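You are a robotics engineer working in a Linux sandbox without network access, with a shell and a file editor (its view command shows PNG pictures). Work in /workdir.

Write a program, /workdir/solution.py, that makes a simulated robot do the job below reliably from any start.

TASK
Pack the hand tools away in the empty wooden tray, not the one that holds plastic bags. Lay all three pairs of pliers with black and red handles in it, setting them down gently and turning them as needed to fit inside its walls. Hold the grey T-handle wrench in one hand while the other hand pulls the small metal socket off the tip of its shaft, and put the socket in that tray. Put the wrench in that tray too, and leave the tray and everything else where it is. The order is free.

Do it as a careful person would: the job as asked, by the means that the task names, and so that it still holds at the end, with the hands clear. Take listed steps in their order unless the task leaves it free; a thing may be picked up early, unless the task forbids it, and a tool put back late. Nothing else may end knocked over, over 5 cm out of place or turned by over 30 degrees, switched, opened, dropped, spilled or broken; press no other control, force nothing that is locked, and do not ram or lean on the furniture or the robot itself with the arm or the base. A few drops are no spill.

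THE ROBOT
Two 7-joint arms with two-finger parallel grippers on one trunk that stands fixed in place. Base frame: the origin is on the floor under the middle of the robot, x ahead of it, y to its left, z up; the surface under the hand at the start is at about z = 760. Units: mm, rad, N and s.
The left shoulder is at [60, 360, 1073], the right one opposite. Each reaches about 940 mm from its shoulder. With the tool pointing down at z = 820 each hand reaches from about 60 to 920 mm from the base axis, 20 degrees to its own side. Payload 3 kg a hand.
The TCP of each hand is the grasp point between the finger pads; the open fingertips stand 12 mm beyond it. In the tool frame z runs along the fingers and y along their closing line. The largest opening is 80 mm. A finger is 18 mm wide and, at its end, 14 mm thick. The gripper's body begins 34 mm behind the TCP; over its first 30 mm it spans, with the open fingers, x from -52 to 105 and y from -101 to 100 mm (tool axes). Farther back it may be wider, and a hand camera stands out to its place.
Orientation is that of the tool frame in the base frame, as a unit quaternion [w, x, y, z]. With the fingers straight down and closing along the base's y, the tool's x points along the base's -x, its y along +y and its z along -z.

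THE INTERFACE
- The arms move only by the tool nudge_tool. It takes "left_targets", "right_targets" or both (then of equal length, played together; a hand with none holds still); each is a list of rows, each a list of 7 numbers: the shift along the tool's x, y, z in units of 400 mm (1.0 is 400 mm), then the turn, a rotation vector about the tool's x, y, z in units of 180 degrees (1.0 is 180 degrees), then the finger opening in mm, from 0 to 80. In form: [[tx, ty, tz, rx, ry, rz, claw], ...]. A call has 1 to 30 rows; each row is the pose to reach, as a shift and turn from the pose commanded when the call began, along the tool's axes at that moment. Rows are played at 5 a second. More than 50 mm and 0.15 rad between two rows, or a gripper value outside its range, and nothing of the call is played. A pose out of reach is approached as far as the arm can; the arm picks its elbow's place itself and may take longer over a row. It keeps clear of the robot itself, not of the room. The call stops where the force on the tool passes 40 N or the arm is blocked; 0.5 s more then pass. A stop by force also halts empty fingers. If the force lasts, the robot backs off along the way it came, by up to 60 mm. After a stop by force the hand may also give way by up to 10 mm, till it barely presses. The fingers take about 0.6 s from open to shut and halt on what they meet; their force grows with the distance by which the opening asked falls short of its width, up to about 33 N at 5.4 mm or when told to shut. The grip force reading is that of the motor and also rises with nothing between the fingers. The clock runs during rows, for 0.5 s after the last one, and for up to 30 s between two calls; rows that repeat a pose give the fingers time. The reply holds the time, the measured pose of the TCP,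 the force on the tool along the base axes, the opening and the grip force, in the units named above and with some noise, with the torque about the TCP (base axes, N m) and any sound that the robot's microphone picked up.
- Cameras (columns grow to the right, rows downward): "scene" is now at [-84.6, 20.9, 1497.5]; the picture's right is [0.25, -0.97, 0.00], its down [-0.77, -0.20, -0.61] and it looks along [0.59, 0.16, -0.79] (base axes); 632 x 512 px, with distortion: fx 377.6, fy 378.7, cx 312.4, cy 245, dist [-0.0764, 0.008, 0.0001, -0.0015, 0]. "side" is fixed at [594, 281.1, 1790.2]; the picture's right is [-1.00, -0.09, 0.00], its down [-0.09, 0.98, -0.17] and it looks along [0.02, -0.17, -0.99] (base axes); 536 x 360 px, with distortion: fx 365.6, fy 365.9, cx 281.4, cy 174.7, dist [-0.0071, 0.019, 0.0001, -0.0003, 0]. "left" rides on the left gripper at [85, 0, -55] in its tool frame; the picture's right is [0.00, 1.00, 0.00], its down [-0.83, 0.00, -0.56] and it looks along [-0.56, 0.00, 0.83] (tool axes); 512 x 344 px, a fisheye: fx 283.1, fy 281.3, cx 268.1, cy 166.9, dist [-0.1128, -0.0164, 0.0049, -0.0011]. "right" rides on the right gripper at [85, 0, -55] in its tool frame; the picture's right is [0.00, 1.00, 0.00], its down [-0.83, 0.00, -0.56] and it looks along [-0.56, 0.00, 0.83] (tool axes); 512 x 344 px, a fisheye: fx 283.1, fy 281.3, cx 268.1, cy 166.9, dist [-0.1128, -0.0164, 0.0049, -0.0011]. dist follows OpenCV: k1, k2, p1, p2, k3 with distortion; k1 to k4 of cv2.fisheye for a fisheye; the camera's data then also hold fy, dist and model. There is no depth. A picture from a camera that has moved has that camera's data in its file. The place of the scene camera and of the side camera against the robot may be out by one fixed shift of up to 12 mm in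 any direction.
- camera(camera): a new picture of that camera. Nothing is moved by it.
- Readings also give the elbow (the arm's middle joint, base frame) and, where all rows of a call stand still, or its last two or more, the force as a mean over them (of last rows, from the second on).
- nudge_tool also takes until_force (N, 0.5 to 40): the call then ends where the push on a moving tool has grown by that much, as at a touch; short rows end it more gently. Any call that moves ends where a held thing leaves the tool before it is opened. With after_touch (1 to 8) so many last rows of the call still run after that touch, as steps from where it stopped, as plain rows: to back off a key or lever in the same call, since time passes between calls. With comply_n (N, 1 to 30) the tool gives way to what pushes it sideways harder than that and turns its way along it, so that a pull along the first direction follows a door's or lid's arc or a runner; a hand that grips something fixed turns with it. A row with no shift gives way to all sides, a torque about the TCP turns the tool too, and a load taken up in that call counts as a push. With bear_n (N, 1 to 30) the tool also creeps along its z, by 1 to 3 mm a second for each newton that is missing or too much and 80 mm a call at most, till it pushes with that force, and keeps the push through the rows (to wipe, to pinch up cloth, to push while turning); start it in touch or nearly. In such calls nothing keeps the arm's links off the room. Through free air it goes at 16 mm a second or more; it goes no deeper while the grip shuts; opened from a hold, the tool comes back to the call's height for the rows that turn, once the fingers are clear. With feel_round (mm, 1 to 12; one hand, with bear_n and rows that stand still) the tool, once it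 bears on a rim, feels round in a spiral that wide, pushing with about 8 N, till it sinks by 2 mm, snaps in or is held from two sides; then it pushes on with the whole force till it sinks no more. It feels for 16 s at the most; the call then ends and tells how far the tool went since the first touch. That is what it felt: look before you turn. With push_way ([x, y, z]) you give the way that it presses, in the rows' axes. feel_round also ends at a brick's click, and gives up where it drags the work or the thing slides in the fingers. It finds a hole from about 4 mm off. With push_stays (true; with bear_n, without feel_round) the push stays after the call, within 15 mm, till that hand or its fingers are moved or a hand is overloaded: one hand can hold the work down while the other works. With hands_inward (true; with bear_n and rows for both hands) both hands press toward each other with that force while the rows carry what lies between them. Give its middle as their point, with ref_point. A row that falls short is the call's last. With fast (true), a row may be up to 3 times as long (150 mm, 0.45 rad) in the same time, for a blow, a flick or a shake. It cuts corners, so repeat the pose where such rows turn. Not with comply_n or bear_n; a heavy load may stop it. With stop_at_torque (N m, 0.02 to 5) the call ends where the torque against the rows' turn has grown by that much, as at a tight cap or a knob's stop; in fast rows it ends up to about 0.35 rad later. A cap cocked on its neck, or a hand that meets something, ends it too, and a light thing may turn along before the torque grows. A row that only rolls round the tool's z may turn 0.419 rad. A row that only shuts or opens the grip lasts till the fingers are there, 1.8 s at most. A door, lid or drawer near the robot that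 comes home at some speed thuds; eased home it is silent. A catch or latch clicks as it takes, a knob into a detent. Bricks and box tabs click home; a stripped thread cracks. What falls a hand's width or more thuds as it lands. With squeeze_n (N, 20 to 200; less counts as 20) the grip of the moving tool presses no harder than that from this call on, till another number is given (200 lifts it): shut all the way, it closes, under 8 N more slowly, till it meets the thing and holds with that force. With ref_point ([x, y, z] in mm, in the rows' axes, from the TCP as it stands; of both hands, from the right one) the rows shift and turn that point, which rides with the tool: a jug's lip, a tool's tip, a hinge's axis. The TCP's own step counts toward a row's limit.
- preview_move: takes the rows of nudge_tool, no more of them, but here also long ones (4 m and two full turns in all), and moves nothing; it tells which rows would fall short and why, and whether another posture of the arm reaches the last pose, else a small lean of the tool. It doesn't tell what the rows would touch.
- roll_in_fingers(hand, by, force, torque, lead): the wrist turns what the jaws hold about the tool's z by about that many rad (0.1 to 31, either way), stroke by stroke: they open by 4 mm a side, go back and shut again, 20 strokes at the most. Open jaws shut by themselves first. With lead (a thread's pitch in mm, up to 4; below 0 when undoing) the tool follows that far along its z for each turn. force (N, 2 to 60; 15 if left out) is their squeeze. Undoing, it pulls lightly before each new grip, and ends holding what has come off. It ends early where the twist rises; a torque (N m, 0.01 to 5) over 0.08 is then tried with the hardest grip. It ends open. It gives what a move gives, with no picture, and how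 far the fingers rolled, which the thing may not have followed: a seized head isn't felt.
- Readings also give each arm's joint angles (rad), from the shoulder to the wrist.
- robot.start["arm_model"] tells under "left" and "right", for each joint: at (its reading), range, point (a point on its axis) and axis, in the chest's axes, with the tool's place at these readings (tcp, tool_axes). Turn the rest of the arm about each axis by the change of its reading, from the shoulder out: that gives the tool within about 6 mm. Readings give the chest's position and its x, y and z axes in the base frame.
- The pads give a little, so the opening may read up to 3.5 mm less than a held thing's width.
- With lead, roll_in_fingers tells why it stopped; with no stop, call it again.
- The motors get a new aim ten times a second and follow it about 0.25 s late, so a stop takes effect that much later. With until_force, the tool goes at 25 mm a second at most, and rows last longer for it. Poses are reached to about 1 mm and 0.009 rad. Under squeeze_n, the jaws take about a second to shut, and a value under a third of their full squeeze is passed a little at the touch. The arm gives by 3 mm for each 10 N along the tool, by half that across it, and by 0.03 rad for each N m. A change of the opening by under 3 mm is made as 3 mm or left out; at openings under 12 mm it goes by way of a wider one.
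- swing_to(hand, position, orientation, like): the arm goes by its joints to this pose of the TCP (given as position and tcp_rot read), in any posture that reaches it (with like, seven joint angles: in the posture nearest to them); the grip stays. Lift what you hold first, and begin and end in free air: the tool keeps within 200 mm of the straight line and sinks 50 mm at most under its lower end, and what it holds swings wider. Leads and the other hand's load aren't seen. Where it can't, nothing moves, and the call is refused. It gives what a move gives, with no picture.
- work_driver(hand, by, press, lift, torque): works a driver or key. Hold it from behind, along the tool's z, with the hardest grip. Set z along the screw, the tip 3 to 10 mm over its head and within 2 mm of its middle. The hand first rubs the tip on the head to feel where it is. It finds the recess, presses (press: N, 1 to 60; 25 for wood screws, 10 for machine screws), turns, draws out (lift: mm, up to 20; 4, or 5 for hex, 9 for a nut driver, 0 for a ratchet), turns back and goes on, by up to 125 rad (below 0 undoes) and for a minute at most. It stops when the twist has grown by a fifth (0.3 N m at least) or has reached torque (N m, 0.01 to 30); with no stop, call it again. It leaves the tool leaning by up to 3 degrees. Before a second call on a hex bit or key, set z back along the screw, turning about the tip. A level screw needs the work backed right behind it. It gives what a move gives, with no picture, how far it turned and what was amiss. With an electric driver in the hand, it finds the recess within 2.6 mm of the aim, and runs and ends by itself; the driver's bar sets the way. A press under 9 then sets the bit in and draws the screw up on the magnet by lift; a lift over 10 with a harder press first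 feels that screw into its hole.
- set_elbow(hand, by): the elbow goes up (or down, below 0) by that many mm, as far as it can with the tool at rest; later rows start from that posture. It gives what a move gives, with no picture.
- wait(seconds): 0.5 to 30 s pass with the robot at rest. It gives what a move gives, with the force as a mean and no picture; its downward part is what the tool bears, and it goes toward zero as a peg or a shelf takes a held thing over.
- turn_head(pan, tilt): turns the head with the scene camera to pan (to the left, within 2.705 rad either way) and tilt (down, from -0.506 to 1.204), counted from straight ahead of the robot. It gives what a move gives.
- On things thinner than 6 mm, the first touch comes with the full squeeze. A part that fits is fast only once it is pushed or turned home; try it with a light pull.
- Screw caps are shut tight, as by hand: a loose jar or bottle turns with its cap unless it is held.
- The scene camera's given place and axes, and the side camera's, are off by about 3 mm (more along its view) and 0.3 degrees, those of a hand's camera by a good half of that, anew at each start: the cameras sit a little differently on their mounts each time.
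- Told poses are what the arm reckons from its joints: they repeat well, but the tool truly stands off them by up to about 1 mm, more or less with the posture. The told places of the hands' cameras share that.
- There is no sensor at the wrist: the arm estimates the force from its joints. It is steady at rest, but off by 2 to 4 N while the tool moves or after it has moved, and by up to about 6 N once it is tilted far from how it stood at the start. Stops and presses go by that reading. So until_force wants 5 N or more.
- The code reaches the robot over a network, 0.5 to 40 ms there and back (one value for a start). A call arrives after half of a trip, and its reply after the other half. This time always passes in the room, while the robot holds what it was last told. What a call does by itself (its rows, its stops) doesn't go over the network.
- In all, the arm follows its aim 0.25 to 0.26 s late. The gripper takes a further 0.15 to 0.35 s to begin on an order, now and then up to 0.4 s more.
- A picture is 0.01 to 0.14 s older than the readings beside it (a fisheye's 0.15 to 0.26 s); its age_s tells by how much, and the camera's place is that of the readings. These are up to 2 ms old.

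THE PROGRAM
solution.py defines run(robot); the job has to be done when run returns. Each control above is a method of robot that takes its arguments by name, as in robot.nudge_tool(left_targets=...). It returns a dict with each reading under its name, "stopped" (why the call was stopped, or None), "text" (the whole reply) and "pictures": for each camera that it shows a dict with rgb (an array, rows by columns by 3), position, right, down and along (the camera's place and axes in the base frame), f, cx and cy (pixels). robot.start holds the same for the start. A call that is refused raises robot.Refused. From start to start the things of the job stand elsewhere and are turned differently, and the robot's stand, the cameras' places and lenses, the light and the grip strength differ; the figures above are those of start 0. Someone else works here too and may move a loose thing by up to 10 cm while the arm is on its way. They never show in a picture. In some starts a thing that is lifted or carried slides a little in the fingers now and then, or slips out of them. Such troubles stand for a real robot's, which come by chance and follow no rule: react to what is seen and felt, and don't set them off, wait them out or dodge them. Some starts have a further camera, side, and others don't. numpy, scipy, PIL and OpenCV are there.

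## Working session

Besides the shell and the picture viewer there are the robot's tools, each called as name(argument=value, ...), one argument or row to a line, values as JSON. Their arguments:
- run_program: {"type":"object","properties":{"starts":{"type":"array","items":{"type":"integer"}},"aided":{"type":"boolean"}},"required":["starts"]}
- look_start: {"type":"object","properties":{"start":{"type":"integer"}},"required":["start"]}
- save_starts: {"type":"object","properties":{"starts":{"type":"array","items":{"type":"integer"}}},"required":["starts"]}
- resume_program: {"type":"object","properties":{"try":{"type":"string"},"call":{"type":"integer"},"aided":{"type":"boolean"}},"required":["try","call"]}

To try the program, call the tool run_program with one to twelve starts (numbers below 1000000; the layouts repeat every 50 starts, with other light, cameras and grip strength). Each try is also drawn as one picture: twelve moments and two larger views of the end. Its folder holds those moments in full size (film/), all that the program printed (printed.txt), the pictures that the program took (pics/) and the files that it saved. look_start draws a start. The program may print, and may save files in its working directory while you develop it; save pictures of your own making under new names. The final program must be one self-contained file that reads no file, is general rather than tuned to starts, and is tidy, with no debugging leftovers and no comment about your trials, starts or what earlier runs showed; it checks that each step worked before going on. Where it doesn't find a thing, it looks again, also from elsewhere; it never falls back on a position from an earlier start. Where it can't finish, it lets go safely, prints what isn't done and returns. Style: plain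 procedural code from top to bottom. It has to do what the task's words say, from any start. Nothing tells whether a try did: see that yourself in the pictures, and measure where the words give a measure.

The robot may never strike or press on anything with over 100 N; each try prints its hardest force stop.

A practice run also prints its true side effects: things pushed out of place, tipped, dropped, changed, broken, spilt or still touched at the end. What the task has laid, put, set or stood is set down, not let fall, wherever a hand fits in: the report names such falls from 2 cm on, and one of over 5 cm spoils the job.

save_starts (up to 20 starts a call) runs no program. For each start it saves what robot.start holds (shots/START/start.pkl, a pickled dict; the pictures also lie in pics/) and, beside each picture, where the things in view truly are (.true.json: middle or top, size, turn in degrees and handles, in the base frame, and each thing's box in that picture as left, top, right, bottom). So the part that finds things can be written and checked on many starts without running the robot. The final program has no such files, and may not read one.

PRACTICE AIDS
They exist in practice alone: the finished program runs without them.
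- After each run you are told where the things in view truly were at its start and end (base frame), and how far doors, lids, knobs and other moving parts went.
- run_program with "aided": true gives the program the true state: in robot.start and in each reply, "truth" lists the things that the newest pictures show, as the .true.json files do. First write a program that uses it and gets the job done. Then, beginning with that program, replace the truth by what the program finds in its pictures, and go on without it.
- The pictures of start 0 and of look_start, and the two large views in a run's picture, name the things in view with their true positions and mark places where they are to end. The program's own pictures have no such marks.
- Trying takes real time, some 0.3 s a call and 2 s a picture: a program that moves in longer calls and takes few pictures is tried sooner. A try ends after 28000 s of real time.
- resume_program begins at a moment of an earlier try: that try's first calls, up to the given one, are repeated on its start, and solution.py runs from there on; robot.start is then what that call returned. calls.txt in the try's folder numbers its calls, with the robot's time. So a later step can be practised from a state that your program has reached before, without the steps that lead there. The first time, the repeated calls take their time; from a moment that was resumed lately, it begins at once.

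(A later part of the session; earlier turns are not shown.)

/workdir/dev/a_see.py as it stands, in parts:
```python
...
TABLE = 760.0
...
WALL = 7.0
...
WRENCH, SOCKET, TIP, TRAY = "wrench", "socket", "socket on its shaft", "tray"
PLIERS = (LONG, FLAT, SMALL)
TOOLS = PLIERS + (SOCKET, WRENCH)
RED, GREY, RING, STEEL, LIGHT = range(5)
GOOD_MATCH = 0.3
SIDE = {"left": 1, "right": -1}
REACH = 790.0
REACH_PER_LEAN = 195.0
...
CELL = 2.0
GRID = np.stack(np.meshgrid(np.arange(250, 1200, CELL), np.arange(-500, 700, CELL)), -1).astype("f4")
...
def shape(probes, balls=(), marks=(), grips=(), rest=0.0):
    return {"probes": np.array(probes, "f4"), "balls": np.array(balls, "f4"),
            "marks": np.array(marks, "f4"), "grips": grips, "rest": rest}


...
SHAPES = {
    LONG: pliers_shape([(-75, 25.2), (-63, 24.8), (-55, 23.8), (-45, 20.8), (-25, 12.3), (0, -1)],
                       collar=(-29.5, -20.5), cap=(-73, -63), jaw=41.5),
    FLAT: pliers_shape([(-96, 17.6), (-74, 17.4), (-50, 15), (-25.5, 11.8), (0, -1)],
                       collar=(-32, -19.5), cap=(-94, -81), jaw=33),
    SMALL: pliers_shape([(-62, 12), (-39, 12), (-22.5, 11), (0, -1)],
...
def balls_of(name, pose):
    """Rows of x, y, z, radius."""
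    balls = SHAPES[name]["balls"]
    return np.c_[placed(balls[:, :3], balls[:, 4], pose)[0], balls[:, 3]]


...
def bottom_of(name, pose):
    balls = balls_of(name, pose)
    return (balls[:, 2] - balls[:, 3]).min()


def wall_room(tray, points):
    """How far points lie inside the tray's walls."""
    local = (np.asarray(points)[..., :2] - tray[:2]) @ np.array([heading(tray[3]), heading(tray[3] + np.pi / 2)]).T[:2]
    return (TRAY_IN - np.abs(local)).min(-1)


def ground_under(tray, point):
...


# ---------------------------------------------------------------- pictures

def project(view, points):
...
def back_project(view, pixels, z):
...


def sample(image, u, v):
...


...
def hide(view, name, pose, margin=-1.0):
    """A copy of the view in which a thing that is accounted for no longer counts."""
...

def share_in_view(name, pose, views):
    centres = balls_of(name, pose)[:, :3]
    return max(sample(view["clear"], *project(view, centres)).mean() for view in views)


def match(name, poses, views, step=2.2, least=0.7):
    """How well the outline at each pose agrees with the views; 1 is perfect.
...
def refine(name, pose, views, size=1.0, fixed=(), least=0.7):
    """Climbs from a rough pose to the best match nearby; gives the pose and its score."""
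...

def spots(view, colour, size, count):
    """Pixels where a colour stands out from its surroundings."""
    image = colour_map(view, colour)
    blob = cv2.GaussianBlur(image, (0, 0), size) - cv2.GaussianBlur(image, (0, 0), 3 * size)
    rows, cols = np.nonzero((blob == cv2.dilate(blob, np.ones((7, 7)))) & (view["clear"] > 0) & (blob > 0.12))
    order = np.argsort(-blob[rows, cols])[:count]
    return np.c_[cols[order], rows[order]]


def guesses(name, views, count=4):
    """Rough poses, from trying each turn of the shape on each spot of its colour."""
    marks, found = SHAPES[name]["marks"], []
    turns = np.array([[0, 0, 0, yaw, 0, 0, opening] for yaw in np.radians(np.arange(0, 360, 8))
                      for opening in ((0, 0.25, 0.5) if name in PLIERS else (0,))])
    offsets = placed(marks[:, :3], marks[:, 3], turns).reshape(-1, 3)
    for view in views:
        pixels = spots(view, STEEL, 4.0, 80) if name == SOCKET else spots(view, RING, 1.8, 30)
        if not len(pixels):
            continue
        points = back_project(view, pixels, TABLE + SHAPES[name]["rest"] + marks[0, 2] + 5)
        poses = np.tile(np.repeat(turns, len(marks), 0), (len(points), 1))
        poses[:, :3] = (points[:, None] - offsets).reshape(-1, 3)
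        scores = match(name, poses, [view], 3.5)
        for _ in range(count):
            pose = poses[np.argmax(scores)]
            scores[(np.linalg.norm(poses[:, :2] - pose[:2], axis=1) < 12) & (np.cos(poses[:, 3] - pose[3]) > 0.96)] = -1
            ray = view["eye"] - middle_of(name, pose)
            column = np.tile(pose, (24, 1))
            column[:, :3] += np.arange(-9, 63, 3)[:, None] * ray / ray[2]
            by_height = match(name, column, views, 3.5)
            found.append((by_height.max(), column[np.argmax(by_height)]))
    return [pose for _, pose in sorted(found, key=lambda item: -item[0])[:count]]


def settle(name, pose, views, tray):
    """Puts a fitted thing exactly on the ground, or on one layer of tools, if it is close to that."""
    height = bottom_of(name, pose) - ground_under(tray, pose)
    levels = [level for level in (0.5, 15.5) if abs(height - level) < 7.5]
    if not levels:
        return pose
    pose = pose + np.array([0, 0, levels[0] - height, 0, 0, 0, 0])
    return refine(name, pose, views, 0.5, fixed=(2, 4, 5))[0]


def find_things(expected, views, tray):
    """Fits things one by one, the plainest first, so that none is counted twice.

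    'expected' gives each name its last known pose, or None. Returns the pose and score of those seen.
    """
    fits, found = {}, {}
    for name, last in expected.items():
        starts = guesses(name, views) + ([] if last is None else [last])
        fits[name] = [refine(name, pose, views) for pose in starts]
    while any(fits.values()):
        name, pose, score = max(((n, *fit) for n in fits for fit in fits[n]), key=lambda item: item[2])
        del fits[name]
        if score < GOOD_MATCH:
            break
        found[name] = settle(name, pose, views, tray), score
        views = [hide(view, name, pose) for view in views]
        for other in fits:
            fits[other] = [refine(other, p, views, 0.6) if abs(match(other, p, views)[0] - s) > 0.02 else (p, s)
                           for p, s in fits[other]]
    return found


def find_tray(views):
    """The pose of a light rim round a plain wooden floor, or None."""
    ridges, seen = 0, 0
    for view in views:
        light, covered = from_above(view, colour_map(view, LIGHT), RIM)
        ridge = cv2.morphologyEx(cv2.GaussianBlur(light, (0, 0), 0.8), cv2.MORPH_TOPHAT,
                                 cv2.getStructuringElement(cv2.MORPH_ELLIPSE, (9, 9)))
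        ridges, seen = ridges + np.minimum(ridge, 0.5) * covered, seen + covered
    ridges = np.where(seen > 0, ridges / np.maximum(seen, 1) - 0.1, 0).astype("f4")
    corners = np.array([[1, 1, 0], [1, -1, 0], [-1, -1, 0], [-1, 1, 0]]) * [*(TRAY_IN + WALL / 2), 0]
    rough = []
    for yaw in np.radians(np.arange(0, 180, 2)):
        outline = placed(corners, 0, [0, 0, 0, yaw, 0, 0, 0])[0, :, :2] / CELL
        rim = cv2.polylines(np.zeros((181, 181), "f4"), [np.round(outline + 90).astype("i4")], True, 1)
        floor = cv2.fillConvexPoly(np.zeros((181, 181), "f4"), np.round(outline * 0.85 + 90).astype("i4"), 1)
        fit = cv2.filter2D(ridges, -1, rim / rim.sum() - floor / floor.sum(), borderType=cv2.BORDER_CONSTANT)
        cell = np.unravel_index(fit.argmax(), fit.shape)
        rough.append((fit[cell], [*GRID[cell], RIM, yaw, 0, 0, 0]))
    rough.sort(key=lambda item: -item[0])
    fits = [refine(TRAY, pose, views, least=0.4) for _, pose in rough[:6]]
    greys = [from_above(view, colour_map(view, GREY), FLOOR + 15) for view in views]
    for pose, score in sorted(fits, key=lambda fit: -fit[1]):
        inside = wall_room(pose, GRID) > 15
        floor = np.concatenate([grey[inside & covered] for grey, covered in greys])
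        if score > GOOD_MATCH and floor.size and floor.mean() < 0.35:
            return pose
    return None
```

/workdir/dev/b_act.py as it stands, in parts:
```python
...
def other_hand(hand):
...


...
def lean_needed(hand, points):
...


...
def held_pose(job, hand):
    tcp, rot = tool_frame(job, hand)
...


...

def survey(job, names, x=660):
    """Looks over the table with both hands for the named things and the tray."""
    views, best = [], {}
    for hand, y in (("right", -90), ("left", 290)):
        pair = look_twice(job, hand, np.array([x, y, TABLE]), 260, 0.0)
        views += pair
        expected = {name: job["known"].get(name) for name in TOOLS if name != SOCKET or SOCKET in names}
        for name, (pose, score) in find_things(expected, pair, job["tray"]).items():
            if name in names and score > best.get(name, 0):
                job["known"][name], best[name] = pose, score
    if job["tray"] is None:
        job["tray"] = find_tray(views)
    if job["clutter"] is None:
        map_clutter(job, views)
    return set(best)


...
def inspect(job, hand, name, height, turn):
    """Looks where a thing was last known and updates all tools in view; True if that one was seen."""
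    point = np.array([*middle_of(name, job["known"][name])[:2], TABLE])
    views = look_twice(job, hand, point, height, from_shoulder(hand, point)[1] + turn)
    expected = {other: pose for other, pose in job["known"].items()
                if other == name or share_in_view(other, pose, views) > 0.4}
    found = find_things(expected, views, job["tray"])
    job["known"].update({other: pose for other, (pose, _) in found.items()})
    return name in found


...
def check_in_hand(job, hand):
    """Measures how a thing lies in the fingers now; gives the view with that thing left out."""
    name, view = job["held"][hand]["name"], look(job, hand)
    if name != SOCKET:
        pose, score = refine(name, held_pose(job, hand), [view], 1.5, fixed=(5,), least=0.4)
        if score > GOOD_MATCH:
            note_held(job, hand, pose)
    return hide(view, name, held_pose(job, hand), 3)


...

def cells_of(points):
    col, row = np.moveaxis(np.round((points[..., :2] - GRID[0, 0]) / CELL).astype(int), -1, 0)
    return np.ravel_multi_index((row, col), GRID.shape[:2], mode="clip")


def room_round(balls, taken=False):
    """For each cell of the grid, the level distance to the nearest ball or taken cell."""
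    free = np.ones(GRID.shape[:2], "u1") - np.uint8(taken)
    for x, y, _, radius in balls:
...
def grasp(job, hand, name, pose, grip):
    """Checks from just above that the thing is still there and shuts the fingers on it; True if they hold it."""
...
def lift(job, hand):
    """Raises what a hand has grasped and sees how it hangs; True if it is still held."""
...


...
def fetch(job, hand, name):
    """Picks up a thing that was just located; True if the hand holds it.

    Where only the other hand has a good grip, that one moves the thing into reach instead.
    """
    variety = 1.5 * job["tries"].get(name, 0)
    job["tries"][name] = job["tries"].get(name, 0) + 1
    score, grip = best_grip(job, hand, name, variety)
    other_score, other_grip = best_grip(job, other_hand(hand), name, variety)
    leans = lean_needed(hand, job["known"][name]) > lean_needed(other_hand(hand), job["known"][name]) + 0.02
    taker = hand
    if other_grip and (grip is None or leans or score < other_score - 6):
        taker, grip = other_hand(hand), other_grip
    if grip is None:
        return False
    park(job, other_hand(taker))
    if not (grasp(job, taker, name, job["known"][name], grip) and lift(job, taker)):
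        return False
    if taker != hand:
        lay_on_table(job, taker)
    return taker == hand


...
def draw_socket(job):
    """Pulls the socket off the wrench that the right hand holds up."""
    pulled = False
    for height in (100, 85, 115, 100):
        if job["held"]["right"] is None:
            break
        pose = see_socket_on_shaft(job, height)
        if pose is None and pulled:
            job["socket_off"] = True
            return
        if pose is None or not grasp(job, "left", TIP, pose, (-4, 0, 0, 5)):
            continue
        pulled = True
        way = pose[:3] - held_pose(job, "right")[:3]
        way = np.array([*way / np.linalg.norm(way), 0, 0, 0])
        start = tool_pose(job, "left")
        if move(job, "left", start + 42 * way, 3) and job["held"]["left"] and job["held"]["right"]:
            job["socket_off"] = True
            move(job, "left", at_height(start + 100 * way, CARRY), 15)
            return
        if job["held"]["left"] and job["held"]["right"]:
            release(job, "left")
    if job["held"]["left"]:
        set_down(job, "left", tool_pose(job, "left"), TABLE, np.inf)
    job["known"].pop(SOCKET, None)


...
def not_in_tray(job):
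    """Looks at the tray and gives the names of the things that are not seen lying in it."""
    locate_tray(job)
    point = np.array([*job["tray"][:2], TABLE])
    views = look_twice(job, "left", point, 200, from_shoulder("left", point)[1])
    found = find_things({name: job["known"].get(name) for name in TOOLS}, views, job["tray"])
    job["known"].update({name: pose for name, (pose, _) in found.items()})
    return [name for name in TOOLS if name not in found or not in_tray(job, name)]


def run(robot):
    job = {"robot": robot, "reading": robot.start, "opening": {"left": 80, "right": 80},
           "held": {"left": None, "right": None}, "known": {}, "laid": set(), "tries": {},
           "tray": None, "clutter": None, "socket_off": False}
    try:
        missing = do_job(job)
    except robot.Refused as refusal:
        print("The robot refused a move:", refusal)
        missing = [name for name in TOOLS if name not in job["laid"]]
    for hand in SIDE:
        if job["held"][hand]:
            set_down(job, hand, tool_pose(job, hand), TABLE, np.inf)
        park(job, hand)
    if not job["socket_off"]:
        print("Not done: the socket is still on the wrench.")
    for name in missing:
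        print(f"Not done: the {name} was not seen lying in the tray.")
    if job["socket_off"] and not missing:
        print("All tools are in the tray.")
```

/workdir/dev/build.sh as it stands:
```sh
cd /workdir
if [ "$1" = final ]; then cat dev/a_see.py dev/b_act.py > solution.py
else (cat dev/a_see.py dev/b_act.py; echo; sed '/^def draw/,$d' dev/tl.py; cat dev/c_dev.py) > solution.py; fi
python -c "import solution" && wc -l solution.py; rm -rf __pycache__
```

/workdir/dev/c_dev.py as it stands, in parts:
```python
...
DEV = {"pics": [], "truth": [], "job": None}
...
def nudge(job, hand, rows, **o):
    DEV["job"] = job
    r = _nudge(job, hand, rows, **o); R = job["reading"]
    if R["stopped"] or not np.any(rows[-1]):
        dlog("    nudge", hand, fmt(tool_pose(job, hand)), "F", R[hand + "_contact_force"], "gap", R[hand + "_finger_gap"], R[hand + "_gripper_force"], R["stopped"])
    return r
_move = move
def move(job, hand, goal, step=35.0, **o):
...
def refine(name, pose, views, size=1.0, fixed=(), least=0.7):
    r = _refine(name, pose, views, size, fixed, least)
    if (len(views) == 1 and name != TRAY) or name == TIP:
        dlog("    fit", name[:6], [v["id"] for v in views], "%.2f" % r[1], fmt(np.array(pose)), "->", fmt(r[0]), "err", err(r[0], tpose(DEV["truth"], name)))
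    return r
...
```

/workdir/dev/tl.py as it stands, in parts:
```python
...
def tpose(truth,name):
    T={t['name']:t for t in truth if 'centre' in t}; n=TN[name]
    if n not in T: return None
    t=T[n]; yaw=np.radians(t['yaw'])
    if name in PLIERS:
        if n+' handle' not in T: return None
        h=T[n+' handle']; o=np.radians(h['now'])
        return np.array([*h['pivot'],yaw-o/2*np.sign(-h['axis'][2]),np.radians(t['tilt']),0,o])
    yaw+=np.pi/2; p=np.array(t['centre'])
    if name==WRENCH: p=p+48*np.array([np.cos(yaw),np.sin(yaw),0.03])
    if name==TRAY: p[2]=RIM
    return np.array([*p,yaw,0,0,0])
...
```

View /workdir/dev/v.png

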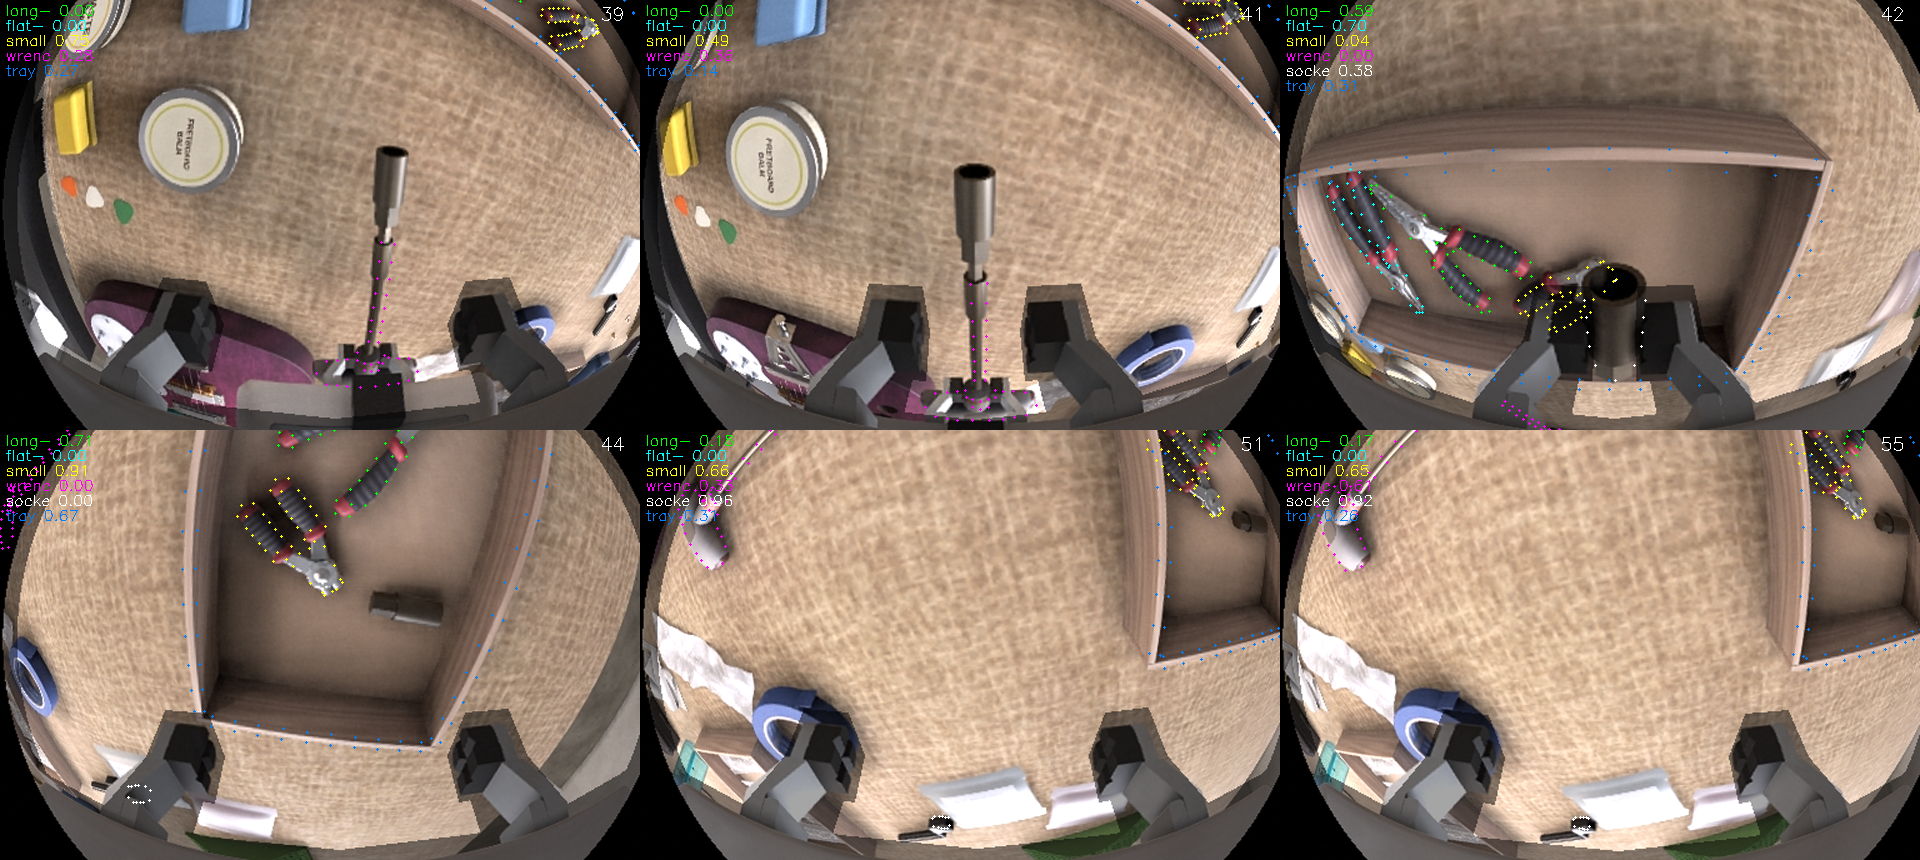

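```bash
cd /workdir; python - <<'EOF'
s=open('dev/a_see.py').read()
def rep(a,b):
    global s
    assert s.count(a)==1,(s.count(a),a); s=s.replace(a,b)
rep('''def share_in_view(name, pose, views):
    centres = balls_of(name, pose)[:, :3]
    return max(sample(view["clear"], *project(view, centres)).mean() for view in views)
''','''def seen_steeply(view, points):
    away = points - view["eye"]
    return np.hypot(away[..., 0], away[..., 1]) < -1.4 * away[..., 2]


def share_in_view(name, pose, views):
    centres = balls_of(name, pose)[:, :3]
    return np.mean([sample(view["clear"], *project(view, centres)) * seen_steeply(view, centres) for view in views])
''')
rep('''def spots(view, colour, size, count):
    """Pixels where a colour stands out from its surroundings."""''','''def spots(view, colour, size, z):
    """Points at a height where a colour stands out from its surroundings, the strongest first."""''')
rep('''    order = np.argsort(-blob[rows, cols])[:count]
    return np.c_[cols[order], rows[order]]
''','''    if not len(rows):
        return np.zeros((0, 3))
    points = back_project(view, np.c_[cols, rows][np.argsort(-blob[rows, cols])], z)
    return points[seen_steeply(view, points)]
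''')
rep("def guesses(name, views, count=4):","def guesses(name, views, open_ground, count=4):")
rep('''        pixels = spots(view, STEEL, 4.0, 80) if name == SOCKET else spots(view, RING, 1.8, 30)
        if not len(pixels):
            continue
        points = back_project(view, pixels, TABLE + SHAPES[name]["rest"] + marks[0, 2] + 5)
''','''        if name == SOCKET:
            points = spots(view, STEEL, 4.0, TABLE + 10)
            points = points[open_ground.take(cells_of(points))][:60]
        else:
            points = spots(view, RING, 1.8, TABLE + SHAPES[name]["rest"] + marks[0, 2] + 5)[:30]
        if not len(points):
            continue
''')
rep('''    height = bottom_of(name, pose) - ground_under(tray, pose)
''','''    if name != WRENCH and np.abs(pose[4:6]).max() < 0.1:
        pose = pose * [1, 1, 1, 1, 0, 0, 1]
    height = bottom_of(name, pose) - ground_under(tray, pose)
''')
rep("levels = [level for level in (0.5, 15.5) if abs(height - level) < 7.5]","levels = [level for level in (0, 15) if abs(height - level) < 7.5]")
a=s.index("def find_things"); b=s.index("def find_tray")
s=s[:a]+'''def find_socket(last, views, tray, open_ground):
    """The socket has no colour of its own, so it counts only where it lies low on ground that was empty."""
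    starts = guesses(SOCKET, views, open_ground) + ([] if last is None else [last])
    fits = [refine(SOCKET, pose, views) for pose in starts]
    fits = [(pose, score) for pose, score in fits if score > 1.3 * GOOD_MATCH and open_ground.take(cells_of(pose))
            and abs(bottom_of(SOCKET, pose) - ground_under(tray, pose) - 5) < 16]
    if not fits:
        return None
    pose, score = max(fits, key=lambda fit: fit[1])
    return settle(SOCKET, pose, views, tray), score


def find_things(expected, views, tray, open_ground):
    """Fits things one by one, the plainest first, so that none is counted twice.

    'expected' gives each name its last known pose, or None. Returns the pose and score of those seen.
    """
    fits, found = {}, {}
    for name, last in expected.items():
        if name != SOCKET:
            starts = guesses(name, views, open_ground) + ([] if last is None else [last])
            fits[name] = [refine(name, pose, views) for pose in starts]
    while any(fits.values()):
        name, pose, score = max(((n, *fit) for n in fits for fit in fits[n]), key=lambda item: item[2])
        del fits[name]
        if score < GOOD_MATCH:
            break
        found[name] = settle(name, pose, views, tray), score
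        views = [hide(view, name, pose) for view in views]
        for other in fits:
            fits[other] = [refine(other, p, views, 0.6) if abs(match(other, p, views)[0] - s) > 0.02 else (p, s)
                           for p, s in fits[other]]
    socket = find_socket(expected[SOCKET], views, tray, open_ground) if SOCKET in expected else None
    return {**found, SOCKET: socket} if socket else found


'''+s[b:]
rep('''# ---------------------------------------------------------------- pictures
''','''def cells_of(points):
    """Flat indices of the grid's cells under points."""
    col, row = np.moveaxis(np.round((points[..., :2] - GRID[0, 0]) / CELL).astype(int), -1, 0)
    return np.ravel_multi_index((row, col), GRID.shape[:2], mode="clip")


# ---------------------------------------------------------------- pictures
''')
rep("REACH = 790.0","REACH = 794.0")
open('dev/a_see.py','w').write(s)

s=open('dev/b_act.py').read()
rep('''def cells_of(points):
    col, row = np.moveaxis(np.round((points[..., :2] - GRID[0, 0]) / CELL).astype(int), -1, 0)
    return np.ravel_multi_index((row, col), GRID.shape[:2], mode="clip")


''','')
rep('''def survey(job, names''','''def find(job, expected, views):
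    open_ground = ~job["clutter"]
    if job["tray"] is not None:
        inside = wall_room(job["tray"], GRID)
        open_ground = np.where(inside > -40, np.abs(inside + WALL / 2) > WALL, open_ground)
    return find_things(expected, views, job["tray"], open_ground)


def survey(job, names''')
rep('find_things(expected, pair, job["tray"])','find(job, expected, pair)')
rep('if job["clutter"] is None:','if job["clutter"].all():')
rep('"clutter": None','"clutter": np.ones(GRID.shape[:2], bool)')
rep('''    found = find_things(expected, views, job["tray"])
    job["known"].update({other: pose for other, (pose, _) in found.items()})
''','''    found = find(job, expected, views)
    job["known"].update({other: pose for other, (pose, score) in found.items() if other == name or score > 0.5})
''')
rep('find_things({name: job["known"].get(name) for name in TOOLS}, views, job["tray"])','find(job, {name: job["known"].get(name) for name in TOOLS}, views)')
rep("    if name != SOCKET:\n        pose, score = refine(name, held_pose","    if name in PLIERS:\n        pose, score = refine(name, held_pose")
rep('''    variety = 1.5 * job["tries"].get(name, 0)
    job["tries"][name] = job["tries"].get(name, 0) + 1
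''','''    misses = job["misses"].get(name, 0)
    variety = 1.5 * max(misses - 1, 0)
''')
rep('''lean_needed(other_hand(hand), job["known"][name]) + 0.02''','''lean_needed(other_hand(hand), job["known"][name]) + (0.02 if misses > 1 else 0.09)''')
rep('''    if not (grasp(job, taker, name, job["known"][name], grip) and lift(job, taker)):
        return False
''','''    if not (grasp(job, taker, name, job["known"][name], grip) and lift(job, taker)):
        job["misses"][name] = misses + 1
        return False
''')
rep('"tries": {}','"misses": {}')
rep("(-4, 0, 0, 5)","(-4, 0, 0, 4)")
open('dev/b_act.py','w').write(s)
s=open('dev/c_dev.py').read()
rep('''    if (len(views) == 1 and name != TRAY) or name == TIP:''','''    if (len(views) == 1 and name != TRAY) or (name == TIP and abs(pose[4] - held_pose(DEV["job"], "right")[4]) < 0.01):''')
rep('''R["stopped"])
    return r
_move''','''(R["stopped"] or "")[:90])
    return r
_move''')
open('dev/c_dev.py','w').write(s)
EOF
sh dev/build.sh
```

```text
1192 solution.py
```

run_program(
  starts=[1,2,3,15,36,38],
  aided=true,
)

```text
start 1: the program ran to its end; ended at 275 s after 177 calls; force stops 0; side effects: none; picture: runs/010_start1/film.png
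truly, at the start (base frame, mm): long-nose pliers middle [644.0, -140.0, 782.0], turned -5.0 degrees; large wooden tray top [741.0, 280.0, 764.0], turned 17.0 degrees; flat-nose pliers middle [645.0, -129.0, 767.0], turned 0.0 degrees; small end pliers middle [607.0, -174.0, 767.0], turned 11.0 degrees; t-handle wrench middle [561.0, -67.0, 772.0], turned -80.0 degrees; large wooden tray middle [741.0, 280.0, 785.0], turned 17.0 degrees; long-nose pliers handle middle [627.0, -113.0, 782.0], turned to -0.0 degrees (shut 0.0, open 32.0); empty plastic bag middle [703.0, -217.0, 764.0], its own corners [[737.0, -113.0, 766.0], [613.0, -274.0, 766.0], [676.0, -320.0, 760.0], [795.0, -168.0, 769.0]], 91% lying open; small end pliers handle middle [598.0, -162.0, 767.0], turned to 0.0 degrees (shut 0.0, open 32.0); flat-nose pliers handle middle [628.0, -109.0, 767.0], turned to 0.0 degrees (shut 0.0, open 32.0); bottle cap middle [861.0, -449.0, 864.0], turned -90.0 degrees; rag middle [705.0, -359.0, 769.0], its own corners [[725.0, -388.0, 774.0], [653.0, -324.0, 773.0], [719.0, -418.0, 782.0], [770.0, -339.0, 761.0]], 40% lying open; drill direction switch middle [747.0, -530.0, 928.0], slid to -4.0 (shut -4.0, open 4.0); drill clutch ring middle [801.0, -533.0, 958.0], turned to 0.0 degrees (shut 0.0, open 180.0); bagged spare bridge middle [850.0, -249.0, 775.0]; masking tape roll middle [816.0, -100.0, 772.0], turned -90.0 degrees
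truly, at the end (base frame, mm): long-nose pliers middle [743.0, 294.0, 771.0], turned -88.0 degrees; large wooden tray top [741.0, 280.0, 764.0], turned 17.0 degrees; flat-nose pliers middle [713.0, 363.0, 771.0], turned 17.0 degrees; small end pliers middle [720.0, 218.0, 771.0], turned -43.0 degrees; t-handle wrench middle [751.0, 228.0, 774.0], turned -148.0 degrees; large wooden tray middle [741.0, 280.0, 785.0], turned 17.0 degrees; electric guitar middle [385.0, -557.0, 812.0], turned -118.0 degrees; pickup switch middle [296.0, -284.0, 821.0], turned to -0.0 degrees (shut -20.0, open 20.0); parts box lid middle [310.0, -670.0, 805.0], turned to -0.0 degrees (shut 0.0, open 170.0); parts box clip middle [266.0, -629.0, 782.0], turned to -0.0 degrees (shut 0.0, open 80.0); neck volume shaft middle [316.0, -257.0, 815.0], turned to 0.0 degrees (shut 0.0, open 300.0); neck tone shaft middle [274.0, -259.0, 815.0], turned to 0.0 degrees (shut 0.0, open 300.0); parts box middle [308.0, -668.0, 773.0], turned -133.0 degrees; bridge volume shaft middle [313.0, -218.0, 813.0], turned to 0.0 degrees (shut 0.0, open 300.0); bridge tone shaft middle [272.0, -217.0, 813.0], turned to 0.0 degrees (shut 0.0, open 300.0); steel rule middle [629.0, -404.0, 760.0], turned -117.0 degrees
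truly, parts that move: long-nose pliers handle turns from 0 (shut) to 32 (open) degrees: -0 at the start, -0 to -0 on the way, 0 at the end; small end pliers handle turns from 0 (shut) to 32 (open) degrees: 0 at the start, 0 to 0 on the way, 0 at the end; flat-nose pliers handle turns from 0 (shut) to 32 (open) degrees: 0 at the start, 0 to 0 on the way, 0 at the end; drill direction switch slides from -4 (shut) to 4 (open) mm: -4 at the start, -4 to -4 on the way, -4 at the end; drill clutch ring turns from 0 (shut) to 180 (open) degrees: 0 at the start, 0 to 0 on the way, 0 at the end; parts box lid turns from 0 (shut) to 170 (open) degrees: -0 at the start, -0 to -0 on the way, -0 at the end; parts box clip turns from 0 (shut) to 80 (open) degrees: -0 at the start, -0 to -0 on the way, -0 at the end; pickup switch turns from -20 (shut) to 20 (open) degrees: -0 at the start, -0 to -0 on the way, -0 at the end
The flat-nose pliers slipped out of the left hand.
All tools are in the tray.

start 2: the program ran to its end; ended at 975 s after 620 calls; force stops 0; side effects: none; picture: runs/010_start2/film.png
truly, at the start (base frame, mm): long-nose pliers middle [744.0, -90.0, 782.0], turned -5.0 degrees; large wooden tray top [842.0, 251.0, 764.0], turned -87.0 degrees; flat-nose pliers middle [745.0, -79.0, 767.0], turned 0.0 degrees; small end pliers middle [707.0, -124.0, 767.0], turned 11.0 degrees; t-handle wrench middle [661.0, -17.0, 772.0], turned -80.0 degrees; large wooden tray middle [842.0, 251.0, 785.0], turned -87.0 degrees; buffing pad middle [510.0, 230.0, 775.0], turned -80.0 degrees; small end pliers handle middle [698.0, -112.0, 767.0], turned to 0.0 degrees (shut 0.0, open 32.0); long-nose pliers handle middle [727.0, -63.0, 782.0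], turned to -0.0 degrees (shut 0.0, open 32.0); bridge volume shaft middle [413.0, -168.0, 813.0], turned to 0.0 degrees (shut 0.0, open 300.0); fretboard balm tin lid middle [510.0, 120.0, 780.0], turned -90.0 degrees; neck volume shaft middle [416.0, -207.0, 815.0], turned to 0.0 degrees (shut 0.0, open 300.0); nut socket middle [551.0, -38.0, 769.0], turned -80.0 degrees; fretboard balm tin middle [510.0, 120.0, 771.0], turned -90.0 degrees; flat-nose pliers handle middle [728.0, -59.0, 767.0], turned to 0.0 degrees (shut 0.0, open 32.0); electric guitar middle [485.0, -507.0, 812.0], turned -118.0 degrees
truly, at the end (base frame, mm): long-nose pliers middle [890.0, 276.0, 771.0], turned -161.0 degrees; large wooden tray top [841.0, 255.0, 764.0], turned -88.0 degrees; flat-nose pliers middle [832.0, 230.0, 771.0], turned 167.0 degrees; small end pliers middle [783.0, 285.0, 771.0], turned -16.0 degrees; t-handle wrench middle [679.0, 92.0, 770.0], turned 105.0 degrees; large wooden tray middle [841.0, 255.0, 785.0], turned -88.0 degrees; parts box lid middle [410.0, -620.0, 805.0], turned to -0.0 degrees (shut 0.0, open 170.0); parts box clip middle [366.0, -579.0, 782.0], turned to -0.0 degrees (shut 0.0, open 80.0); parts box middle [408.0, -618.0, 773.0], turned -133.0 degrees; electric guitar middle [485.0, -507.0, 812.0], turned -118.0 degrees; pickup switch middle [396.0, -234.0, 821.0], turned to -0.0 degrees (shut -20.0, open 20.0); neck tone shaft middle [374.0, -209.0, 815.0], turned to 0.0 degrees (shut 0.0, open 300.0); neck volume shaft middle [416.0, -207.0, 815.0], turned to 0.0 degrees (shut 0.0, open 300.0); wax tin lid middle [390.0, 220.0, 780.0], turned -90.0 degrees; wax tin middle [390.0, 220.0, 771.0], turned -90.0 degrees; buffing pad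 middle [510.0, 230.0, 775.0], turned -80.0 degrees
truly, parts that move: small end pliers handle turns from 0 (shut) to 32 (open) degrees: 0 at the start, 0 to 0 on the way, 0 at the end; long-nose pliers handle turns from 0 (shut) to 32 (open) degrees: -0 at the start, -0 to 0.1 on the way, 0 at the end; bridge volume shaft turns from 0 (shut) to 300 (open) degrees: 0 at the start, 0 to 0 on the way, 0 at the end; neck volume shaft turns from 0 (shut) to 300 (open) degrees: 0 at the start, 0 to 0 on the way, 0 at the end; flat-nose pliers handle turns from 0 (shut) to 32 (open) degrees: 0 at the start, 0 to 0.1 on the way, -0 at the end; pickup switch turns from -20 (shut) to 20 (open) degrees: -0 at the start, -0 to -0 on the way, -0 at the end; bridge tone shaft turns from 0 (shut) to 300 (open) degrees: 0 at the start, 0 to 0 on the way, 0 at the end; neck tone shaft turns from 0 (shut) to 300 (open) degrees: 0 at the start, 0 to 0 on the way, 0 at the end
Not done: the socket was not seen lying in the tray.
Not done: the wrench was not seen lying in the tray.

start 3: the program ran to its end; ended at 1028 s after 670 calls; force stops 0; side effects: none; picture: runs/010_start3/film.png
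truly, at the start (base frame, mm): long-nose pliers middle [644.0, -90.0, 782.0], turned -5.0 degrees; large wooden tray top [632.0, 186.0, 764.0], turned -84.0 degrees; flat-nose pliers middle [645.0, -79.0, 767.0], turned 0.0 degrees; small end pliers middle [607.0, -124.0, 767.0], turned 11.0 degrees; t-handle wrench middle [561.0, -17.0, 772.0], turned -80.0 degrees; large wooden tray middle [632.0, 186.0, 785.0], turned -84.0 degrees; small end pliers handle middle [598.0, -112.0, 767.0], turned to 0.0 degrees (shut 0.0, open 32.0); long-nose pliers handle middle [627.0, -63.0, 782.0], turned to -0.0 degrees (shut 0.0, open 32.0); buffing pad middle [410.0, 230.0, 775.0], turned -80.0 degrees; empty plastic bag middle [703.0, -167.0, 764.0], its own corners [[737.0, -63.0, 766.0], [613.0, -224.0, 766.0], [676.0, -270.0, 760.0], [795.0, -118.0, 769.0]], 91% lying open; fretboard balm tin lid middle [410.0, 120.0, 780.0], turned -90.0 degrees; flat-nose pliers handle middle [628.0, -59.0, 767.0], turned to 0.0 degrees (shut 0.0, open 32.0); drill direction switch middle [747.0, -480.0, 928.0], slid to -4.0 (shut -4.0, open 4.0); fretboard balm tin middle [410.0, 120.0, 771.0], turned -90.0 degrees; rag middle [705.0, -309.0, 769.0], its own corners [[725.0, -338.0, 774.0], [653.0, -274.0, 773.0], [719.0, -368.0, 782.0], [770.0, -289.0, 761.0]], 40% lying open; bottle cap middle [861.0, -399.0, 864.0], turned -90.0 degrees
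truly, at the end (base frame, mm): long-nose pliers middle [725.0, 161.0, 771.0], turned -176.0 degrees; large wooden tray top [633.0, 181.0, 764.0], turned -83.0 degrees; flat-nose pliers middle [736.0, 39.0, 767.0], turned 35.0 degrees; small end pliers middle [726.0, 221.0, 771.0], turned -157.0 degrees; t-handle wrench middle [578.0, -85.0, 770.0], turned -120.0 degrees; large wooden tray middle [633.0, 181.0, 785.0], turned -83.0 degrees; parts box lid middle [310.0, -620.0, 805.0], turned to -0.0 degrees (shut 0.0, open 170.0); parts box clip middle [266.0, -579.0, 782.0], turned to -0.0 degrees (shut 0.0, open 80.0); electric guitar middle [385.0, -507.0, 812.0], turned -118.0 degrees; parts box middle [308.0, -618.0, 773.0], turned -133.0 degrees; pickup switch middle [296.0, -234.0, 821.0], turned to -0.0 degrees (shut -20.0, open 20.0); neck volume shaft middle [316.0, -207.0, 815.0], turned to 0.0 degrees (shut 0.0, open 300.0); buffing pad middle [410.0, 230.0, 775.0], turned -80.0 degrees; neck tone shaft middle [274.0, -209.0, 815.0], turned to 0.0 degrees (shut 0.0, open 300.0); wax tin lid middle [290.0, 220.0, 780.0], turned -90.0 degrees; straight jack plug middle [554.0, -685.0, 765.0], turned 106.0 degrees
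truly, parts that move: small end pliers handle turns from 0 (shut) to 32 (open) degrees: 0 at the start, 0 to 0 on the way, 0 at the end; long-nose pliers handle turns from 0 (shut) to 32 (open) degrees: -0 at the start, -0 to -0 on the way, 0 at the end; flat-nose pliers handle turns from 0 (shut) to 32 (open) degrees: 0 at the start, 0 to 0.2 on the way, -0 at the end; drill direction switch slides from -4 (shut) to 4 (open) mm: -4 at the start, -4 to -4 on the way, -4 at the end; neck volume shaft turns from 0 (shut) to 300 (open) degrees: 0 at the start, 0 to 0 on the way, 0 at the end; bridge volume shaft turns from 0 (shut) to 300 (open) degrees: 0 at the start, 0 to 0 on the way, 0 at the end; parts box lid turns from 0 (shut) to 170 (open) degrees: -0 at the start, -0 to -0 on the way, -0 at the end; parts box clip turns from 0 (shut) to 80 (open) degrees: -0 at the start, -0 to -0 on the way, -0 at the end
Not done: the flat-nose pliers was not seen lying in the tray.
Not done: the socket was not seen lying in the tray.
Not done: the wrench was not seen lying in the tray.

start 15: the program ran to its end; ended at 510 s after 389 calls; force stops 0; side effects: none; picture: runs/010_start15/film.png
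truly, at the start (base frame, mm): long-nose pliers middle [644.0, -40.0, 782.0], turned -5.0 degrees; large wooden tray top [682.0, 368.0, 764.0], turned -98.0 degrees; flat-nose pliers middle [645.0, -29.0, 767.0], turned 0.0 degrees; small end pliers middle [607.0, -74.0, 767.0], turned 11.0 degrees; t-handle wrench middle [561.0, 33.0, 772.0], turned -80.0 degrees; large wooden tray middle [682.0, 368.0, 785.0], turned -98.0 degrees; small end pliers handle middle [598.0, -62.0, 767.0], turned to 0.0 degrees (shut 0.0, open 32.0); long-nose pliers handle middle [627.0, -13.0, 782.0], turned to -0.0 degrees (shut 0.0, open 32.0); empty plastic bag middle [703.0, -117.0, 764.0], its own corners [[737.0, -13.0, 766.0], [613.0, -174.0, 766.0], [676.0, -220.0, 760.0], [795.0, -68.0, 769.0]], 91% lying open; flat-nose pliers handle middle [628.0, -9.0, 767.0], turned to 0.0 degrees (shut 0.0, open 32.0); rag middle [705.0, -259.0, 769.0], its own corners [[725.0, -288.0, 774.0], [653.0, -224.0, 773.0], [719.0, -318.0, 782.0], [770.0, -239.0, 761.0]], 40% lying open; steel rule middle [629.0, -304.0, 760.0], turned -117.0 degrees; nut socket middle [451.0, 12.0, 769.0], turned -80.0 degrees; electric guitar middle [385.0, -457.0, 812.0], turned -118.0 degrees; cross-head screwdriver middle [688.0, -364.0, 770.0], turned -8.0 degrees; drill direction switch middle [747.0, -430.0, 928.0], slid to -4.0 (shut -4.0, open 4.0)
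truly, at the end (base frame, mm): long-nose pliers middle [601.0, 373.0, 771.0], turned -20.0 degrees; large wooden tray top [681.0, 358.0, 764.0], turned -96.0 degrees; flat-nose pliers middle [650.0, 331.0, 771.0], turned 9.0 degrees; small end pliers middle [723.0, 390.0, 771.0], turned -30.0 degrees; t-handle wrench middle [731.0, 359.0, 774.0], turned -110.0 degrees; large wooden tray middle [681.0, 358.0, 785.0], turned -96.0 degrees; parts box lid middle [310.0, -570.0, 805.0], turned to -0.0 degrees (shut 0.0, open 170.0); parts box clip middle [266.0, -529.0, 782.0], turned to -0.0 degrees (shut 0.0, open 80.0); parts box middle [308.0, -568.0, 773.0], turned -133.0 degrees; buffing pad middle [410.0, 280.0, 775.0], turned -80.0 degrees; electric guitar middle [385.0, -457.0, 812.0], turned -118.0 degrees; wax tin lid middle [290.0, 270.0, 780.0], turned -90.0 degrees; long-nose pliers handle middle [592.0, 404.0, 771.0], turned to 0.0 degrees (shut 0.0, open 32.0); wax tin middle [290.0, 270.0, 771.0], turned -90.0 degrees; foam neck rest middle [432.0, -720.0, 786.0], turned -86.0 degrees; straight jack plug middle [554.0, -635.0, 765.0], turned 106.0 degrees
truly, parts that move: small end pliers handle turns from 0 (shut) to 32 (open) degrees: 0 at the start, 0 to 0 on the way, 0 at the end; long-nose pliers handle turns from 0 (shut) to 32 (open) degrees: -0 at the start, -0 to 0.4 on the way, 0 at the end; flat-nose pliers handle turns from 0 (shut) to 32 (open) degrees: 0 at the start, 0 to 0.1 on the way, 0 at the end; drill direction switch slides from -4 (shut) to 4 (open) mm: -4 at the start, -4 to -4 on the way, -4 at the end; parts box lid turns from 0 (shut) to 170 (open) degrees: -0 at the start, -0 to -0 on the way, -0 at the end; parts box clip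 turns from 0 (shut) to 80 (open) degrees: -0 at the start, -0 to -0 on the way, -0 at the end; pickup switch turns from -20 (shut) to 20 (open) degrees: -0 at the start, -0 to -0 on the way, -0 at the end
Not done: the flat-nose pliers was not seen lying in the tray.
Not done: the small pliers was not seen lying in the tray.
Not done: the socket was not seen lying in the tray.
Not done: the wrench was not seen lying in the tray.

start 36: the program ran to its end; ended at 430 s after 263 calls; force stops 0; side effects: none; picture: runs/010_start36/film.png
truly, at the start (base frame, mm): long-nose pliers middle [744.0, -140.0, 782.0], turned -5.0 degrees; large wooden tray top [726.0, 219.0, 764.0], turned -16.0 degrees; flat-nose pliers middle [745.0, -129.0, 767.0], turned 0.0 degrees; small end pliers middle [707.0, -174.0, 767.0], turned 11.0 degrees; t-handle wrench middle [661.0, -67.0, 772.0], turned -80.0 degrees; large wooden tray middle [726.0, 219.0, 785.0], turned -16.0 degrees; bridge volume shaft middle [413.0, -218.0, 813.0], turned to 0.0 degrees (shut 0.0, open 300.0); pickup switch middle [396.0, -284.0, 821.0], turned to -0.0 degrees (shut -20.0, open 20.0); nut socket middle [551.0, -88.0, 769.0], turned -80.0 degrees; electric guitar middle [485.0, -557.0, 812.0], turned -118.0 degrees; guitar pick middle [434.0, -28.0, 761.0], turned -10.0 degrees; guitar pick middle [391.0, -22.0, 761.0], turned -50.0 degrees; small end pliers handle middle [698.0, -162.0, 767.0], turned to 0.0 degrees (shut 0.0, open 32.0); fretboard balm tin lid middle [510.0, 70.0, 780.0], turned -90.0 degrees; long-nose pliers handle middle [727.0, -113.0, 782.0], turned to -0.0 degrees (shut 0.0, open 32.0); guitar pick middle [349.0, -15.0, 761.0], turned -90.0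 degrees
truly, at the end (base frame, mm): long-nose pliers middle [732.0, 133.0, 771.0], turned 74.0 degrees; large wooden tray top [726.0, 219.0, 764.0], turned -16.0 degrees; flat-nose pliers middle [746.0, 307.0, 771.0], turned -166.0 degrees; small end pliers middle [685.0, 182.0, 771.0], turned 44.0 degrees; t-handle wrench middle [708.0, 177.0, 774.0], turned -32.0 degrees; large wooden tray middle [726.0, 219.0, 785.0], turned -16.0 degrees; pickup switch middle [396.0, -284.0, 821.0], turned to -0.0 degrees (shut -20.0, open 20.0); parts box clip middle [366.0, -629.0, 782.0], turned to -0.0 degrees (shut 0.0, open 80.0); parts box lid middle [410.0, -670.0, 805.0], turned to -0.0 degrees (shut 0.0, open 170.0); electric guitar middle [485.0, -557.0, 812.0], turned -118.0 degrees; neck tone shaft middle [374.0, -259.0, 815.0], turned to 0.0 degrees (shut 0.0, open 300.0); neck volume shaft middle [416.0, -257.0, 815.0], turned to 0.0 degrees (shut 0.0, open 300.0); parts box middle [408.0, -668.0, 773.0], turned -133.0 degrees; bridge tone shaft middle [372.0, -217.0, 813.0], turned to 0.0 degrees (shut 0.0, open 300.0); bridge volume shaft middle [413.0, -218.0, 813.0], turned to 0.0 degrees (shut 0.0, open 300.0); wax tin lid middle [390.0, 170.0, 780.0], turned -90.0 degrees
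truly, parts that move: bridge volume shaft turns from 0 (shut) to 300 (open) degrees: 0 at the start, 0 to 0 on the way, 0 at the end; pickup switch turns from -20 (shut) to 20 (open) degrees: -0 at the start, -0 to -0 on the way, -0 at the end; small end pliers handle turns from 0 (shut) to 32 (open) degrees: 0 at the start, 0 to 0 on the way, 0 at the end; long-nose pliers handle turns from 0 (shut) to 32 (open) degrees: -0 at the start, -0 to 0.1 on the way, 0 at the end; flat-nose pliers handle turns from 0 (shut) to 32 (open) degrees: 0 at the start, 0 to 0 on the way, -0 at the end; neck volume shaft turns from 0 (shut) to 300 (open) degrees: 0 at the start, 0 to 0 on the way, 0 at the end; bridge tone shaft turns from 0 (shut) to 300 (open) degrees: 0 at the start, 0 to 0 on the way, 0 at the end; neck tone shaft turns from 0 (shut) to 300 (open) degrees: 0 at the start, 0 to 0 on the way, 0 at the end
Not done: the long-nose pliers was not seen lying in the tray.
Not done: the flat-nose pliers was not seen lying in the tray.
Not done: the small pliers was not seen lying in the tray.
Not done: the wrench was not seen lying in the tray.

start 38: the program ran to its end; ended at 307 s after 206 calls; force stops 0; side effects: none; picture: runs/010_start38/film.png
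truly, at the start (base frame, mm): long-nose pliers middle [744.0, -40.0, 782.0], turned -5.0 degrees; large wooden tray top [883.0, 328.0, 764.0], turned 75.0 degrees; flat-nose pliers middle [745.0, -29.0, 767.0], turned 0.0 degrees; small end pliers middle [707.0, -74.0, 767.0], turned 11.0 degrees; t-handle wrench middle [661.0, 33.0, 772.0], turned -80.0 degrees; large wooden tray middle [883.0, 328.0, 785.0], turned 75.0 degrees; wax tin lid middle [390.0, 270.0, 780.0], turned -90.0 degrees; buffing pad middle [510.0, 280.0, 775.0], turned -80.0 degrees; wax tin middle [390.0, 270.0, 771.0], turned -90.0 degrees; fretboard balm tin lid middle [510.0, 170.0, 780.0], turned -90.0 degrees; fretboard balm tin middle [510.0, 170.0, 771.0], turned -90.0 degrees; waxing pad middle [380.0, 170.0, 775.0], turned -80.0 degrees; small end pliers handle middle [698.0, -62.0, 767.0], turned to 0.0 degrees (shut 0.0, open 32.0); long-nose pliers handle middle [727.0, -13.0, 782.0], turned to -0.0 degrees (shut 0.0, open 32.0); empty plastic bag middle [803.0, -117.0, 764.0], its own corners [[837.0, -13.0, 766.0], [713.0, -174.0, 766.0], [776.0, -220.0, 760.0], [895.0, -68.0, 769.0]], 91% lying open; flat-nose pliers handle middle [728.0, -9.0, 767.0], turned to 0.0 degrees (shut 0.0, open 32.0)
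truly, at the end (base frame, mm): long-nose pliers middle [844.0, 348.0, 771.0], turned -106.0 degrees; large wooden tray top [883.0, 329.0, 764.0], turned 75.0 degrees; flat-nose pliers middle [911.0, 318.0, 771.0], turned -167.0 degrees; small end pliers middle [808.0, 383.0, 771.0], turned -104.0 degrees; t-handle wrench middle [835.0, 336.0, 779.0], turned 91.0 degrees; large wooden tray middle [883.0, 329.0, 785.0], turned 75.0 degrees; parts box lid middle [410.0, -570.0, 805.0], turned to -0.0 degrees (shut 0.0, open 170.0); parts box clip middle [366.0, -529.0, 782.0], turned to -0.0 degrees (shut 0.0, open 80.0); parts box middle [408.0, -567.0, 773.0], turned -133.0 degrees; wax tin lid middle [390.0, 270.0, 780.0], turned -90.0 degrees; wax tin middle [390.0, 270.0, 771.0], turned -90.0 degrees; buffing pad middle [510.0, 280.0, 775.0], turned -80.0 degrees; electric guitar middle [485.0, -457.0, 812.0], turned -118.0 degrees; pickup switch middle [396.0, -184.0, 821.0], turned to -0.0 degrees (shut -20.0, open 20.0); foam neck rest middle [532.0, -720.0, 786.0], turned -86.0 degrees; neck tone shaft middle [374.0, -159.0, 815.0], turned to 0.0 degrees (shut 0.0, open 300.0)
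truly, parts that move: small end pliers handle turns from 0 (shut) to 32 (open) degrees: 0 at the start, 0 to 0 on the way, 0 at the end; long-nose pliers handle turns from 0 (shut) to 32 (open) degrees: -0 at the start, -0 to -0 on the way, 0 at the end; flat-nose pliers handle turns from 0 (shut) to 32 (open) degrees: 0 at the start, 0 to 0.1 on the way, 0 at the end; neck volume shaft turns from 0 (shut) to 300 (open) degrees: 0 at the start, 0 to 0 on the way, 0 at the end; bridge volume shaft turns from 0 (shut) to 300 (open) degrees: 0 at the start, 0 to 0 on the way, 0 at the end; pickup switch turns from -20 (shut) to 20 (open) degrees: -0 at the start, -0 to -0 on the way, -0 at the end; neck tone shaft turns from 0 (shut) to 300 (open) degrees: 0 at the start, 0 to 0 on the way, 0 at the end; bridge tone shaft turns from 0 (shut) to 300 (open) degrees: 0 at the start, 0 to 0 on the way, 0 at the end
All tools are in the tray.
```

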